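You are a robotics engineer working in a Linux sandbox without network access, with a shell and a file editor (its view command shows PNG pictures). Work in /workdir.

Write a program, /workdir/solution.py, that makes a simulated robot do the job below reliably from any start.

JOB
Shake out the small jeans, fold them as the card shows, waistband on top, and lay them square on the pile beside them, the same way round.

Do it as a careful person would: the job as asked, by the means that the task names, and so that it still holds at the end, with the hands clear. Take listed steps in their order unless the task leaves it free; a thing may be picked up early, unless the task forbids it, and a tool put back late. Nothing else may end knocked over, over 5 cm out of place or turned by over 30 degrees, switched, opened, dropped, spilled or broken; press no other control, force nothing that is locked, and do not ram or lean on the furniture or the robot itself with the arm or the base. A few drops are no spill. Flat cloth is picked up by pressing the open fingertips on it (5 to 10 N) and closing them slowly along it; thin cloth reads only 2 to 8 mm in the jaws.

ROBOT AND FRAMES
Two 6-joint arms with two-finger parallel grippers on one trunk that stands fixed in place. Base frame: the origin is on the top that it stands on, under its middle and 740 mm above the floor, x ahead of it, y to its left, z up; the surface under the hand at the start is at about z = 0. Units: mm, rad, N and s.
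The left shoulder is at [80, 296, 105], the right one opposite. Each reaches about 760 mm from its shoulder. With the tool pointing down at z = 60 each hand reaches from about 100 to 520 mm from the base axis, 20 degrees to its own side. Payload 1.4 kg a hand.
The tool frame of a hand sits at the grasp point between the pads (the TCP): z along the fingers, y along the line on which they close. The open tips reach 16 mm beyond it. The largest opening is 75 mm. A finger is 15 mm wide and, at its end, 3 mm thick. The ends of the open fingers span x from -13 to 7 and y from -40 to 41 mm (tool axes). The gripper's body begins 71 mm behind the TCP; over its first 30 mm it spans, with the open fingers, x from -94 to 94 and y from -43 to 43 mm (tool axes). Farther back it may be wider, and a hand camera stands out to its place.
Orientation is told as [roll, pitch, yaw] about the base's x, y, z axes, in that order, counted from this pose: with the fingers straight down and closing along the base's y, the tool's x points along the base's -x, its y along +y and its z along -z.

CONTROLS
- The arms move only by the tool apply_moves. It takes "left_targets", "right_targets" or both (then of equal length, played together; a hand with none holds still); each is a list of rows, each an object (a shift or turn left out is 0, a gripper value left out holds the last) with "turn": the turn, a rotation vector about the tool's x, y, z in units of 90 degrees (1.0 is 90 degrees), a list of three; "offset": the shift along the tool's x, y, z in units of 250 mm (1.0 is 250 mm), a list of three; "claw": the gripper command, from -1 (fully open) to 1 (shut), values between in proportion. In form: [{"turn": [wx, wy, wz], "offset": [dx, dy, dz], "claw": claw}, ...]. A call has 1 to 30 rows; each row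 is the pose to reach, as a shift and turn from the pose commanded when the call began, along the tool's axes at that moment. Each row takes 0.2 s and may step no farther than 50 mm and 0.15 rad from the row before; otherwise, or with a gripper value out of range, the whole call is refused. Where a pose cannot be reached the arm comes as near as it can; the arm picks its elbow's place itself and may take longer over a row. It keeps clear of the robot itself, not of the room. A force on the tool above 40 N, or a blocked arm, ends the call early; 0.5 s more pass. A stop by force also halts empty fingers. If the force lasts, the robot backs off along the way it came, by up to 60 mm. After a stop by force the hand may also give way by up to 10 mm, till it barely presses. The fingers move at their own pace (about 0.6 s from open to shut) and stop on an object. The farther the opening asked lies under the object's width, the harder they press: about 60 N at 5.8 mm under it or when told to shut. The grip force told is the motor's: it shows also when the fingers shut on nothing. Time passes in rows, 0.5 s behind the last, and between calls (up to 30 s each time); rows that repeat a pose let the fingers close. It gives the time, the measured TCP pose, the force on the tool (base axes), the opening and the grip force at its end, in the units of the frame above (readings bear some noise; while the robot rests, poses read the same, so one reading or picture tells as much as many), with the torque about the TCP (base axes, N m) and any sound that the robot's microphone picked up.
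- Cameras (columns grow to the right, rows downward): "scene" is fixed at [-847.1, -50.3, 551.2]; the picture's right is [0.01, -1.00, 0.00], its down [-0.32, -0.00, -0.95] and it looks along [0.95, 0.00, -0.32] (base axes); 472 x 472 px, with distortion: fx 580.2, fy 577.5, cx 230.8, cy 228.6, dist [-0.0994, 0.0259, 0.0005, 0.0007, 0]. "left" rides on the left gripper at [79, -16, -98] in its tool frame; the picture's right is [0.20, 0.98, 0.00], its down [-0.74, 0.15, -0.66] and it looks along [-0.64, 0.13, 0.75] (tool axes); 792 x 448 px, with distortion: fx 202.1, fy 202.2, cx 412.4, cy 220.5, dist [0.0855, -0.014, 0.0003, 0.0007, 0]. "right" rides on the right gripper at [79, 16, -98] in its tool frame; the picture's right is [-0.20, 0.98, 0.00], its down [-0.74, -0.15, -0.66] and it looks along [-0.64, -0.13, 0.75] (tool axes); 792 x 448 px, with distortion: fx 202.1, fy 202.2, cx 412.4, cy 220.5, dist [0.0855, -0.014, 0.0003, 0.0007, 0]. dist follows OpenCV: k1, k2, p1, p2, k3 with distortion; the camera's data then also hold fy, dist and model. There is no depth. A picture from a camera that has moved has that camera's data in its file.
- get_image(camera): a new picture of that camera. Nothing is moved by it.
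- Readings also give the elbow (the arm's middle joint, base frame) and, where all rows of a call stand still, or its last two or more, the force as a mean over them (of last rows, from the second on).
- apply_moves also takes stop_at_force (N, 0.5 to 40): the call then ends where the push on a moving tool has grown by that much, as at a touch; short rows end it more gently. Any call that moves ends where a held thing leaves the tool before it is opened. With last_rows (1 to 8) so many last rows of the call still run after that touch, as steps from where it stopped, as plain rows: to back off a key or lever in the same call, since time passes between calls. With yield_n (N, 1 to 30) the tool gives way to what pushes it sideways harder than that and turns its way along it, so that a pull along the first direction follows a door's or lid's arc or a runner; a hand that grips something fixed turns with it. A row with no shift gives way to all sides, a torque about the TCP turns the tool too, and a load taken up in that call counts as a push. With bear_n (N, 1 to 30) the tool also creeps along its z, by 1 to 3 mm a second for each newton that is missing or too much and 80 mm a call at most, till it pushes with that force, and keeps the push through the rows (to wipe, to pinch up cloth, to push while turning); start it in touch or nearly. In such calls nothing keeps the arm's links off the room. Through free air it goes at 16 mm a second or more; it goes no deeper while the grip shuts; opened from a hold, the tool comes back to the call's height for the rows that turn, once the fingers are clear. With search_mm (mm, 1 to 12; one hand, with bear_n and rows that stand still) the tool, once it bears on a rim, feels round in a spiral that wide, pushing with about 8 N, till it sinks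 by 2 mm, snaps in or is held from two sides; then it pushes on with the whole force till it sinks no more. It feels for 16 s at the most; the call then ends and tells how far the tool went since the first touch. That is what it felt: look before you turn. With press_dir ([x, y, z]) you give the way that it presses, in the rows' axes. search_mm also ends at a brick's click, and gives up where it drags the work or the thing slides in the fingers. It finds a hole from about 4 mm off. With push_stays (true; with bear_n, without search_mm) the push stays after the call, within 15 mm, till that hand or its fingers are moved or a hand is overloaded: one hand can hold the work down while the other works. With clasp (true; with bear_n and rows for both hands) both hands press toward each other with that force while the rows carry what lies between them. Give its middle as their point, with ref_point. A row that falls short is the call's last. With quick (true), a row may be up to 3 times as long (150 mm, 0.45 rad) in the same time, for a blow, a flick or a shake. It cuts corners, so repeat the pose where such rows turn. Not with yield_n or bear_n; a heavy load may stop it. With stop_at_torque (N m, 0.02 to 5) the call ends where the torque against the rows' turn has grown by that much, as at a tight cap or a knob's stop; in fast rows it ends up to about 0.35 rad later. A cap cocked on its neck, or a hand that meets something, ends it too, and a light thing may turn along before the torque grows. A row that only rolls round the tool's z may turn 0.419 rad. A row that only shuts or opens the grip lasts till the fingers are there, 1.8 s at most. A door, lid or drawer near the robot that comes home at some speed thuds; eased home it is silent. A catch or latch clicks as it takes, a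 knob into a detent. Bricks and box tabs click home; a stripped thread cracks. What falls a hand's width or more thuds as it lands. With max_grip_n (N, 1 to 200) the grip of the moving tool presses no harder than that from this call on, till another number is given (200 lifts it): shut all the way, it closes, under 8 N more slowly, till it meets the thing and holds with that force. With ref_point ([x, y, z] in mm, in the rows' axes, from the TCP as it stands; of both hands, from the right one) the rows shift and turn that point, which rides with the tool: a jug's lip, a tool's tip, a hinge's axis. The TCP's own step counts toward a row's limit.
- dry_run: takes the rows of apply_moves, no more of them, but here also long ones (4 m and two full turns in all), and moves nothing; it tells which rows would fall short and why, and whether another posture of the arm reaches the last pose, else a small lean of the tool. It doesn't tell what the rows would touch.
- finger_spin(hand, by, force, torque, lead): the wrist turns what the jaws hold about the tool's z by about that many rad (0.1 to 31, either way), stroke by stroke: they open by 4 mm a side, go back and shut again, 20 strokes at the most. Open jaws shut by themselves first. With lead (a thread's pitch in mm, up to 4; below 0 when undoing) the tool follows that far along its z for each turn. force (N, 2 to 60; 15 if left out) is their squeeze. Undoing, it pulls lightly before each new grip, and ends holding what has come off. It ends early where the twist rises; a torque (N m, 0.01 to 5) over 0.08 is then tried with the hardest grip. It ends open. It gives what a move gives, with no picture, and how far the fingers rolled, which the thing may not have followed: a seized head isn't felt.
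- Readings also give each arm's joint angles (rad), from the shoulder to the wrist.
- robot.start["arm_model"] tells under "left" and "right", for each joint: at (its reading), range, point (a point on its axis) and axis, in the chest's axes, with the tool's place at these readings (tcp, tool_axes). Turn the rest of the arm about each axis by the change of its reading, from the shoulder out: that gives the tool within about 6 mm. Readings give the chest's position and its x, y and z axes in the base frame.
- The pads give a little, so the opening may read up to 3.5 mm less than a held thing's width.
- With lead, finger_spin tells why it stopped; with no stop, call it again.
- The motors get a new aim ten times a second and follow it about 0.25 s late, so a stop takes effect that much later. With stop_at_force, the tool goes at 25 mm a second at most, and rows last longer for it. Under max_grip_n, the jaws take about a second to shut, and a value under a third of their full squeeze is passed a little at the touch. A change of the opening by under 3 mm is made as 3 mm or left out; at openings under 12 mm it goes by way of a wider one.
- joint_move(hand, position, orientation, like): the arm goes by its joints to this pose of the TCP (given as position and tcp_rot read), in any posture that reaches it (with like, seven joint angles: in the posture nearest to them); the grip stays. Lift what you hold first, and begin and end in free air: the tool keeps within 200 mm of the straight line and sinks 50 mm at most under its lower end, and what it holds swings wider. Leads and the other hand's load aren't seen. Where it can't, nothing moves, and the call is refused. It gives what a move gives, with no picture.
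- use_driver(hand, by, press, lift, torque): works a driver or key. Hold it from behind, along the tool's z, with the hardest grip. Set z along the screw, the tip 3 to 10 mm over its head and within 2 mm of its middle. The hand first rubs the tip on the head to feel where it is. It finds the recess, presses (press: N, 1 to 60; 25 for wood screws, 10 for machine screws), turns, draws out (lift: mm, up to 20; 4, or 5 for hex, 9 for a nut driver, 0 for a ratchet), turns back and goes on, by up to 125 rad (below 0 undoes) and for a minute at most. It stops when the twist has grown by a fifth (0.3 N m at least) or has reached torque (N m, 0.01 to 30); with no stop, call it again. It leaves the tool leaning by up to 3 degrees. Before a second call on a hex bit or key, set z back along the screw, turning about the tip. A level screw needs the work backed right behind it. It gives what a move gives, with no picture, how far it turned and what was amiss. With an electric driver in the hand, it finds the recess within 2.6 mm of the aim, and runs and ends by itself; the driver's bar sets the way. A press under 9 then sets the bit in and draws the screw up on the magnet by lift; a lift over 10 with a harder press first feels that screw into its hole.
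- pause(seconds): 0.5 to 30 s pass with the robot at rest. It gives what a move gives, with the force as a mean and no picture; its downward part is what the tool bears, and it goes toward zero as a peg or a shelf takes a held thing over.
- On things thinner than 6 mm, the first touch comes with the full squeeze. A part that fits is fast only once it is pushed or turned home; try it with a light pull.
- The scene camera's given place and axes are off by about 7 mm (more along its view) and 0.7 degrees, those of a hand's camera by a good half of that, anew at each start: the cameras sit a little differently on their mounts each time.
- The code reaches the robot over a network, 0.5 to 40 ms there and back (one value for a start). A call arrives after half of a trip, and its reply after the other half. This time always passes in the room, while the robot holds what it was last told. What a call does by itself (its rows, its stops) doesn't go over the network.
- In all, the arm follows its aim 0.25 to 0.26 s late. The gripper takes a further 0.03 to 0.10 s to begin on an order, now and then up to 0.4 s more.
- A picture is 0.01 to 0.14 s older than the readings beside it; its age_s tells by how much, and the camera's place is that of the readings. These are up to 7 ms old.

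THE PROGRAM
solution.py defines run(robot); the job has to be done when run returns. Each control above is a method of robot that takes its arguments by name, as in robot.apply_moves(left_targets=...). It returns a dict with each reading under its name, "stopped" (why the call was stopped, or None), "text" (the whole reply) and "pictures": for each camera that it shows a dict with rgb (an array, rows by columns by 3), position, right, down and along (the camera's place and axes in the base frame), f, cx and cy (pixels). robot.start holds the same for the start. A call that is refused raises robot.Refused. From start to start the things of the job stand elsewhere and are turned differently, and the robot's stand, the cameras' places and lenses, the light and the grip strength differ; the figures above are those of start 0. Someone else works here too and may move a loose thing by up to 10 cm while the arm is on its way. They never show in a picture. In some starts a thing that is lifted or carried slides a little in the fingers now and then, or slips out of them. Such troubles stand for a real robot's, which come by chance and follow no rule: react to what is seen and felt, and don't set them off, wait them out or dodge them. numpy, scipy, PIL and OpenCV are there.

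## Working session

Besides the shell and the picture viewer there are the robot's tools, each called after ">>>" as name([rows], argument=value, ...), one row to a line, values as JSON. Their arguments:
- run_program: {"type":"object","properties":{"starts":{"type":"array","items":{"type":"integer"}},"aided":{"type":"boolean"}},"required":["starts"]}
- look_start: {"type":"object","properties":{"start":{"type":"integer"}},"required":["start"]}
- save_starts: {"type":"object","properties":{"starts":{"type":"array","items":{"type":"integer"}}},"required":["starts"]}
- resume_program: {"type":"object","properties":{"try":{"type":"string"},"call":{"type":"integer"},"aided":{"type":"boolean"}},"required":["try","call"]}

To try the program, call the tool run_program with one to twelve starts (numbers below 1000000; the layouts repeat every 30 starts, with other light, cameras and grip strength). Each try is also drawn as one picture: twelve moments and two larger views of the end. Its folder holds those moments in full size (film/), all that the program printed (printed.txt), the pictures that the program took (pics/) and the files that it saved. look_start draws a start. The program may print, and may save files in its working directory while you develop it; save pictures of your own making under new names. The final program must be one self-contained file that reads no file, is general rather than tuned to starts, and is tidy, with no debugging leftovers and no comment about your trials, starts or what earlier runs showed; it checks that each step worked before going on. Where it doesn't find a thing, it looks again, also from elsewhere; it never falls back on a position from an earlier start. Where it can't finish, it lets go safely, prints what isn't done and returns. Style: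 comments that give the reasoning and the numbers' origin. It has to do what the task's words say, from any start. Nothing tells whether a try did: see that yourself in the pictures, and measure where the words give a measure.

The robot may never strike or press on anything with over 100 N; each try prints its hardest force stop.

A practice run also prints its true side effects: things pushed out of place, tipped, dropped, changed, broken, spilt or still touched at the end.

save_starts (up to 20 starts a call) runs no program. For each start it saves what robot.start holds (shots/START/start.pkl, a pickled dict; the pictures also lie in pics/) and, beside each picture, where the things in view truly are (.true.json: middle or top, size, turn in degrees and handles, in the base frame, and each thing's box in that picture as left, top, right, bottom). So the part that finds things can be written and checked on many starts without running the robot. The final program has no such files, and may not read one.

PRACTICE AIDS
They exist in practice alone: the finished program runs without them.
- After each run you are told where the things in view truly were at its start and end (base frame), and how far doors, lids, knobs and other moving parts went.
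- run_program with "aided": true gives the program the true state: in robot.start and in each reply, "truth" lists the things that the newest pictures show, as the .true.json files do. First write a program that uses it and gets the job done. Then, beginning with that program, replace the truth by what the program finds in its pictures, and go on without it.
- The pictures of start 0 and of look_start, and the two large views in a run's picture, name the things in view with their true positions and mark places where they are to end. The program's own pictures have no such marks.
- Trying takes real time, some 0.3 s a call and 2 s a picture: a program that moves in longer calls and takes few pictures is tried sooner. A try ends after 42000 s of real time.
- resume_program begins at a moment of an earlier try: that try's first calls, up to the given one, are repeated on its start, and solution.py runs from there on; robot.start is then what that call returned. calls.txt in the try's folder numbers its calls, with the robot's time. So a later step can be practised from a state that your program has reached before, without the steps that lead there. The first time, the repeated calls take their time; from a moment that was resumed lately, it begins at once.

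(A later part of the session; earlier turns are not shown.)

View /workdir/runs/031_start105/film.png

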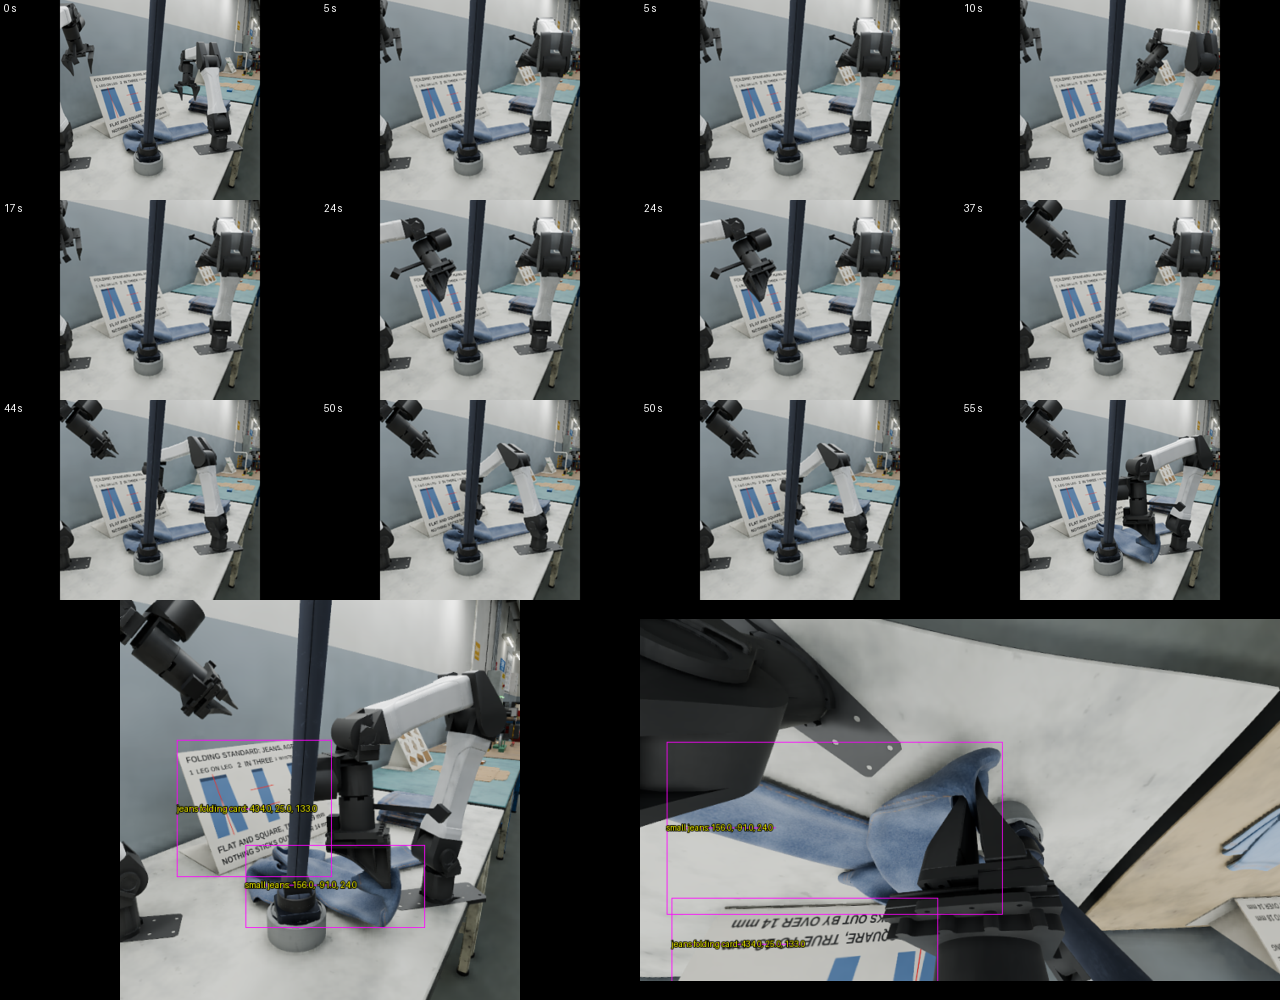

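```bash
cd /workdir; ls; wc -l fin/*
```

```text
__pycache__
dev
fin
pics
runs
shots
solution.py
start0
tmp
  188 fin/a_arms.py
  165 fin/b_plan.py
  106 fin/c_move.py
  190 fin/d_cam.py
  152 fin/e_find.py
   80 fin/f_grip.py
  314 fin/g_steps.py
 1195 total
```

```bash
cd /workdir; cat fin/g_steps.py
```

```text
# ------------------------------------------------------------------ step 1: looking round
# Postures (see Q_LOW) from which the cameras see the table from 40 cm up, well over the card. They differ in
# every wrist joint, as the calibration needs. The right hand's second one looks down on the table's right end.
RIGHT_VIEWS = [(-0.35, -0.4, 0, -0.22, -0.25, 1.9), (-0.67, 0.48, -0.82, -0.52, -0.63, 1.45),
               (0.19, -0.37, 0.19, -0.15, -0.62, 0.25), (0.5, -0.4, 0, -0.22, -0.25, 1.9)]
LEFT_VIEWS = [(-0.6, -0.4, 0, -0.22, 0.25, -1.9), (-1.15, -0.4, 0, -0.22, 0.25, -1.9),
              (-1.2, -0.37, 0.19, -0.15, 0.62, -0.25), (-1.25, -0.45, 0, -0.22, -0.25, 1.9)]
LEFT_RAISED = np.array([-0.05, -0.45, -0.2, -0.2, 0, -0.2])
LEFT_WATCHING = (-1.05, -0.57, -0.01, -0.29, 0.05, 2.0)         # beside the card, out of the hanging jeans' way


def leave_wall(left):
    """The left hand starts between the wall and the card's end: it backs out, wrist first, before it rises."""
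    out = left.reach(left.tip + TABLE.at(-80, -20, 20), wrist_angles(left.joints) - [0.15, 0, 0])
    try:
        left.follow([np.clip(out, Q_LOW, Q_HIGH), LEFT_RAISED])
    except Trouble:     # it brushed the wall
        left.follow([left.shifted(left.joints, TABLE.at(-30, -40, 20)), LEFT_RAISED])


def calibrated_views(arm, views, known=()):
    pics = [arm.first_picture]
    for nudge in (0.0, 0.1):
        for view in views:
            arm.go(np.array(view) + nudge * np.array([1, 0, -1, 0, 1, 0]))
            pics.append(arm.picture())
        fitted = calibrate(arm, pics, known)
        if fitted is not None:
            return fitted[1:]
    raise Trouble("the %s hand's camera could not be calibrated" % arm.side)


def survey(left, right):
    """Calibrate both hands and find the card and the pile. Returns the points of the heap."""
    room = right.room
    leave_wall(left)
    near = calibrated_views(right, RIGHT_VIEWS)
    right.go(RIGHT_VIEWS[0])
    pics = near + calibrated_views(left, LEFT_VIEWS, near)
    room.card = find_card(pics) or look_for(right, TABLE.area((150, 600), (250, 350), 130),
                                            lambda pic: find_card(pics + [pic]), "the card")
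    left.go(LEFT_WATCHING)

    def sort_out(pic):
        pieces = cloth_in(room, near + [pic])
        if len(pieces) > 1:
            place = pieces[0].mean(0)
            room.pile = find_pile(room, pic, place, pile_top(near, place))
        return max(pieces[1:], key=len) if room.pile else None

    heap = sort_out(near.pop(1))
    return look_for(right, TABLE.area((300, 800), (-150, 150), 0), sort_out, "the pile") if heap is None else heap


def look_at_jeans(arm, points, height, read):
    """A new chart of the jeans that were last seen at these points, their points now, and what read makes of both."""
    def find(pic):
        chart = Chart(pic, height)
        pieces = [p for p in patches(arm.room, chart.denim) if np.median(arm.room.pile_gap(p)) > 30]
        found = read(chart, max(pieces, key=len)) if pieces else None
        return found and (chart, max(pieces, key=len), found)

    middle, long, wide = box(points)
    return look_for(arm, middle.area((-long / 2, long / 2), (-wide / 2, wide / 2), 10), find, "the pair of jeans")


# ------------------------------------------------------------------ step 2: shaking out
def work_axes(room, needed=595):
    """The table's axes, shifted to the left if the pile leaves less than the needed stretch of x free."""
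    return TABLE.moved(min(TABLE.of(room.pile.middle.origin)[0] - room.pile.width / 2 - needed, 0), 0)


def hanging(room, x, y, z, towards, rise, weights=(3, 1, 1), slack=6):
    """A knot for the hand that holds one corner of the band, with the jaws one over the other."""
    return Knot(work_axes(room).at(x, y, z), TABLE.pointing(towards, rise, 90), weights, slack)


NIP = 18
ALOFT = (140, 85, 670, 95, 10, 2)       # by a corner, the jeans hang 625 mm long, and the arm sags 25 mm


def peel(arm, heap):
    """One leg lies folded across the waistband: take it by its tip and lay it back, away from the band.

    Returns where the band's corner should then lie. The distances are those of jeans dropped in this way.
    """
    for _ in range(3):
        chart, heap, axes = look_at_jeans(arm, heap, 8.0, lambda chart, points: heap_axes(points))
        tip = Frame(outermost(heap, 0.41 * axes.x - 0.91 * axes.y, 6), axes.angle)
        # The leg unfolds at 110 degrees, but the arm's base may stand there. 255 mm out it is still slack.
        ends = [axes.moved(25, 10, 110 + off).at(255, 0) for off in sorted(range(-60, 61, 3), key=abs)]
        over, end = axes.at(42, 18), max(ends, key=lambda place: min(length(place - arm.base), 178))
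        swing = np.clip(np.degrees(bearing(end - arm.base) - bearing(over - arm.base)), -70, 70)
        back = [Knot(place + z * UP, axes.closing(k * swing), (0.6, 0.1, 0.2), slack) for place, z, k, slack in
                ((over, 300, 0, 10), ((over + end) / 2, 220, 0.5, 15), (end, 85, 1, 10), (end, 150, 1, 15))]
        way = pinch(arm, Grip(tip.moved(-40, 53), 6, FULL_OPEN, 0, 0, FULL_OPEN, 7, np.eye(3)), chart, back)
        if way is not None and arm.width > 1.5:
            arm.follow(way[:-1], 40)
            let_go(arm, way[-1:], 50, 45)
            return axes.moved(-22, -80, -10)
        if way is not None:
            let_go(arm, way[:2], 50)
    raise Trouble("the upper leg could not be gripped")


def take_corner(arm, corner):
    """Nip the waistband's free corner, where it is folded at the side seam, and hang the jeans from it."""
    def find(pic):
        chart = Chart(pic, 8.0)
        found = find_corner(patch_near(room, chart, corner.origin), corner, (15, 85), 15, 35)
        return found and (chart, found)

    room = arm.room
    aloft = hanging(room, *ALOFT)
    for bite in (NIP, NIP + 3, NIP + 6):       # a deeper bite holds more surely, but puckers the band
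        chart, corner = look_for(arm, corner.area((-40, 180), (-30, 90), 5), find, "the waistband")
        turn = np.degrees(corner.angle - TABLE.angle)
        up = [hanging(room, *work_axes(room).of(corner.origin + k * (aloft.tip - corner.origin)), z, towards, rise, 0.4, 11)
              for k, z, towards, rise in ((0.25, 178, turn, -65), (0.65, 455, (turn + 95) / 2, -15))]
        way = pinch(arm, Grip(corner.moved(bite, 14, 180), 4, bite + 24, 1.5, 15, 5.6, 6, HALF_TURN), chart, up + [aloft])
        if way is not None and arm.width > 1.5:
            return arm.follow(way)
        if way is not None:
            let_go(arm, way[:2], 40)
    raise Trouble("the waistband could not be gripped")


# ------------------------------------------------------------------ step 3: leg on leg
# Two ways to lay the waist out, as knots (see hanging). The jeans are drawn along the table till the band's lower corner,
# 200 mm under the hand, meets it; the hand then draws the band towards the robot, so that this corner trails out flat.
LAYS = [[(220, 115, 480, 110, -10), (380, 130, 350, 110, -45), (520, 130, 235, 120, -70), (505, 20, 170, 120, -70),
         (480, -80, 110, 105, -60), (470, -170, 35, 90, -50)],
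        [(200, 105, 480, 60, -10), (350, 120, 340, 50, -50), (480, 135, 200, 60, -80), (430, 40, 150, 70, -75),
         (420, -70, 110, 80, -60), (470, -170, 35, 90, -50)]]
BACK_ALOFT = [(430, -20, 250, 90, -50, 0.5, 10), (300, 60, 480, 85, -10, 0.5, 10), ALOFT]


def free_corner(room, pic):
    """The band's far corner after a lay, unless it is tucked under: then the outline is blunt there."""
    axes = work_axes(room)
    points = patch_near(room, Chart(pic, 9.0), axes.at(350, 0))
    points = points[(axes.of(points)[0] > 330) & (room.pile_gap(points) > 15)]
    if len(points):
        corner = outermost(points, axes.moved(0, 0, 45).x, 2)
        return corner if opening_angle(points, corner) < 118 else None


def spread(arm, lay):
    """Shake the jeans and lay their waist out flat, keeping hold. Returns the place of the band's other corner."""
    room = arm.room
    shake(arm)
    way = arm.plan([hanging(room, *k, 0.5, 11) for k in lay[:2]] + [hanging(room, *k) for k in lay[2:-1]]
                   + [hanging(room, *lay[-1], (10, 2, 2), 3)])
    arm.follow(way[:3], 38)
    arm.follow(way[3:], 32)
    check_hold(arm)
    return free_corner(room, arm.other.picture())


def join_corners(arm, corner):
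    """Lay the held corner on the other one and grip both. Tells whether the jaws hold more than before.

    Let go, the fold would spring back. So one finger keeps it pinned while the other reaches past the lower corner.
    """
    def grip_at(place):
        return Grip(Frame(place, bearing(place - start)).moved(-21, 13, 17), 8, 46, 6, 22, 11, 6, np.eye(3))

    def sighted(place):
        chart = Chart(arm.picture(), 9.0)
        points = Chart.POINTS[ndimage.binary_opening(chart.denim & (chart.light > 0.2), iterations=2)]
        points, outward = points[length(points - place) < 55], grip_at(place).spot.moved(0, 0, -68).x
        return outermost(points, outward, 3) + 4 * outward if len(points) > 30 else place

    # As the band is folded over, the lower corner rolls outward by some 25 mm: look at it twice on the way.
    start, corner, single = arm.here.tip * [1, 1, 0], corner + TABLE.at(0, 25), arm.width
    for arc in (((0.15, 75, -25, (8, 0.3, 0.3), 5), (0.55, 105, 0, (8, 0.3, 0.3), 5)),
                ((0.8, 85, 0, (8, 0.3, 0.3), 4), (0.97, 55, 0, (20, 2, 2), 2))):
        spot = grip_at(corner).spot
        arm.follow(arm.plan([Knot(start + k * (spot.origin - start) + z * UP, spot.closing(-10 * (k < 0.7), -tilt), *how)
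                             for k, z, tilt, *how in arc]), 30)
        corner = sighted(corner)
    grip = grip_at(corner)
    wide = np.r_[np.arange(16, grip.opening - 3, 9.0), grip.opening]
    reach = [(w, jaws(grip, w - 3, tilt=tilt)) for w, tilt in zip(wide, np.linspace(-3, -9, len(wide)))]
    reach += [(grip.opening, jaws(grip, grip.opening, tilt=tilt)) for tilt in (0, None)]
    openings, knots = zip(*reach, *closing(grip))
    q = steer(arm, [jaws(grip, 4, tilt=0), *knots, *lifting(grip)], arm.aim)
    above = arm.shifted(q[0], 24 * UP)
    arm.play(arm.paced([above], 20) + [above])
    pressed = q[1:-2] + touch_down(arm, q[0], grip.force)
    stroke(arm, pressed[:len(reach)], openings, grip.force)
    stroke(arm, pressed[len(reach):], openings[len(reach):], grip.force)
    arm.follow([q[-2:]])
    check_hold(arm)
    return arm.width > single + 1.0


def halve(arm):
    """Fold the waist side seam on side seam; the hand ends up holding both corners of the band."""
    for lay in 3 * LAYS:
        corner = spread(arm, lay)
        if corner is not None and join_corners(arm, corner):
            return
        arm.follow(arm.plan([hanging(arm.room, *k) for k in BACK_ALOFT]))
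    raise Trouble("the corners of the waistband could not be joined")


# ------------------------------------------------------------------ step 4: the first fold of three
def lane_in(room):
    """Axes for drawing the jeans out: from beside the mast, past the card, to where the fold will lie, short of the pile."""
    axes = work_axes(room, 570)
    clear = -room.card.foot.of(axes.at(430, 0))[1]
    start, band = axes.at(16, 150), axes.at(300, np.clip(clear - 65, 120, 148))
    return Frame(band, bearing(band - start)).moved(226, 0)


def holding(frame, x, y, z, towards, rise, roll=0, weights=(1, 3, 1), slack=3):
    """A knot for the hand that holds both corners."""
    return Knot(frame.at(x, y, z), frame.pointing(towards, rise, roll), weights, slack)


HOIST = [(-40, -40, 200, 90, -55, 80, 0.5, 12), (-80, 0, 400, 90, -15, 80, 0.5, 12), (-200, 0, 620, 95, 20, 80, 0.5, 10),
         (-510, 0, 665, 120, 20, 80)]
DRAG = [(-410, 0, 615, 115, 15, 80), (-310, 0, 578, 110, 12, 80), (-200, 0, 500, 100, 8, 75), (-80, 0, 400, 90, 5, 60),
        (20, 0, 305, 90, 3, 40), (60, 0, 240, 90, 0, 25)]
FOLD_BACK = [(515, 100, 175, 90, 0), (435, 100, 185, 90, 0, -10), (345, 105, 150, 90, -5, -45), (255, 110, 105, 90, -20, -75),
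             (240, 110, 75, 90, -28, -90), (230, 70, 50, 90, -35, -90, 3, 1.5), (195, 45, 38, 90, -40, -90, 3, 1.5)]


def find_legs(room, pic, lane):
    """The corner of the hems at the side seam, as axes along the legs, and how wide both legs lie together."""
    points = patch_near(room, Chart(pic, 6.0), lane.at(-300, -45))
    x, y = lane.of(points)
    if len(points):
        hem = np.percentile(x, 0.5)
        legs = find_corner(points, lane.moved(hem, np.percentile(y[x < hem + 200], 5)), (20, 200), 100, 45)
        if legs is not None:
            x, y = legs.of(points)
            return legs, np.ptp(np.percentile(y[x < 200], [0.3, 99.7]))
    return None, np.inf


def draw_out(arm, lane):
    """Hang the halved jeans, shake them, and draw them out along the lane, hems first, till leg lies on leg."""
    for widest in (150, 150, 155, 160, 170):        # one leg is 120 mm wide at the knee
        arm.follow(arm.plan([holding(lane, *k) for k in HOIST]))
        shake(arm)
        way = arm.plan([holding(lane, *k) for k in DRAG])
        trim = arm.settle(1)
        arm.follow(way, 36, (trim, 0.5 * trim))
        check_hold(arm)
        legs, width = find_legs(arm.room, arm.other.picture(), lane)
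        if width < widest:
            return legs, 0.5 * trim
    raise Trouble("the legs would not lie on each other")


def fold_waist_back(arm, legs, trim):
    """Lay the waist back over the legs and let go of it."""
    way = arm.plan([holding(legs, *k) for k in FOLD_BACK])
    arm.follow(way[:-2], 32, (trim, 0.4 * trim))
    arm.follow(way[-2:], 25, (0.4 * trim, 0.3 * trim))
    check_hold(arm)
    let_go(arm, arm.plan(backing_off(arm.here)), 32)


# ------------------------------------------------------------------ step 5: the second fold, onto the pile
LEAN = 40
BITE = 33
ONTO_PILE = [(-215, 245, 0), (-200, 185, 15), (-138, 135, 25), (-63, 95, 40), (-18, 55, 55), (0, 22, 60)]


def look_at_pile(arm):
    room = arm.room
    pile = room.pile
    return look_for(arm, pile.middle.area((-150, 150), (-125, 125), pile.top),
                    lambda pic: find_pile(room, pic, pile.middle.origin, pile.top), "the pile")


def lay_on_pile(arm, legs):
    """Pinch the band with the legs under it, and lay the packet on the pile, fold first; the hems tuck under."""
    room = arm.room
    pile = room.pile = look_at_pile(arm)
    points, lean = legs.area((0, 420), (0, 170), 0), turn_about(1, np.radians(-LEAN))
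    for bite in (BITE, BITE + 5, BITE + 10):
        chart, points, band = look_at_jeans(arm, points, 20.0, lambda chart, points: find_band(chart, points, legs.x))
        spot = band.moved(bite, 0, 180)
        end = pile.middle.moved((band.of(points)[0].max() - bite) / 2 + 16, 0)
        turn = (np.degrees(end.angle - spot.angle) + 180) % 360 - 180
        knots = [Knot(spot.at(x, 0, z), spot.closing(k * turn, -tilt) @ lean, weights, 6) for x, z, k, tilt, weights in
                 ((-47, 130, 0, 20, (1, 4, 1)), (-142, 225, 0.15, 0, (1, 4, 1)), (-222, 325, 0.5, 0, (0.3, 2, 0.3)))]
        knots += [Knot(end.at(x, 0, pile.top + 8 + z), end.closing(0, -tilt) @ lean,
                       *(((1, 4, 1), 2) if z > 60 else (3, 1.5))) for x, z, tilt in ONTO_PILE]
        way = pinch(arm, Grip(spot, 20, FULL_OPEN, 12, 15, 22, 9, lean), chart, knots + backing_off(knots[-1]))
        if way is not None and arm.width > 9:
            arm.follow(way[:6], 32)
            check_hold(arm)
            trim = arm.settle(1)
            arm.follow(way[6:-3], 24, (trim, 0.3 * trim))
            return let_go(arm, way[-3:], 42, 25)
        if way is not None:
            let_go(arm, way[:2], 60)
    raise Trouble("the folded jeans could not be gripped")


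def run(robot):
    room = Room()
    left, right = Arm(robot, room, "left"), Arm(robot, room, "right")
    left.other, right.other = right, left
    take_corner(right, peel(right, survey(left, right)))
    halve(right)
    legs, trim = draw_out(right, lane_in(room))
    fold_waist_back(right, legs, trim)
    lay_on_pile(right, legs)
```

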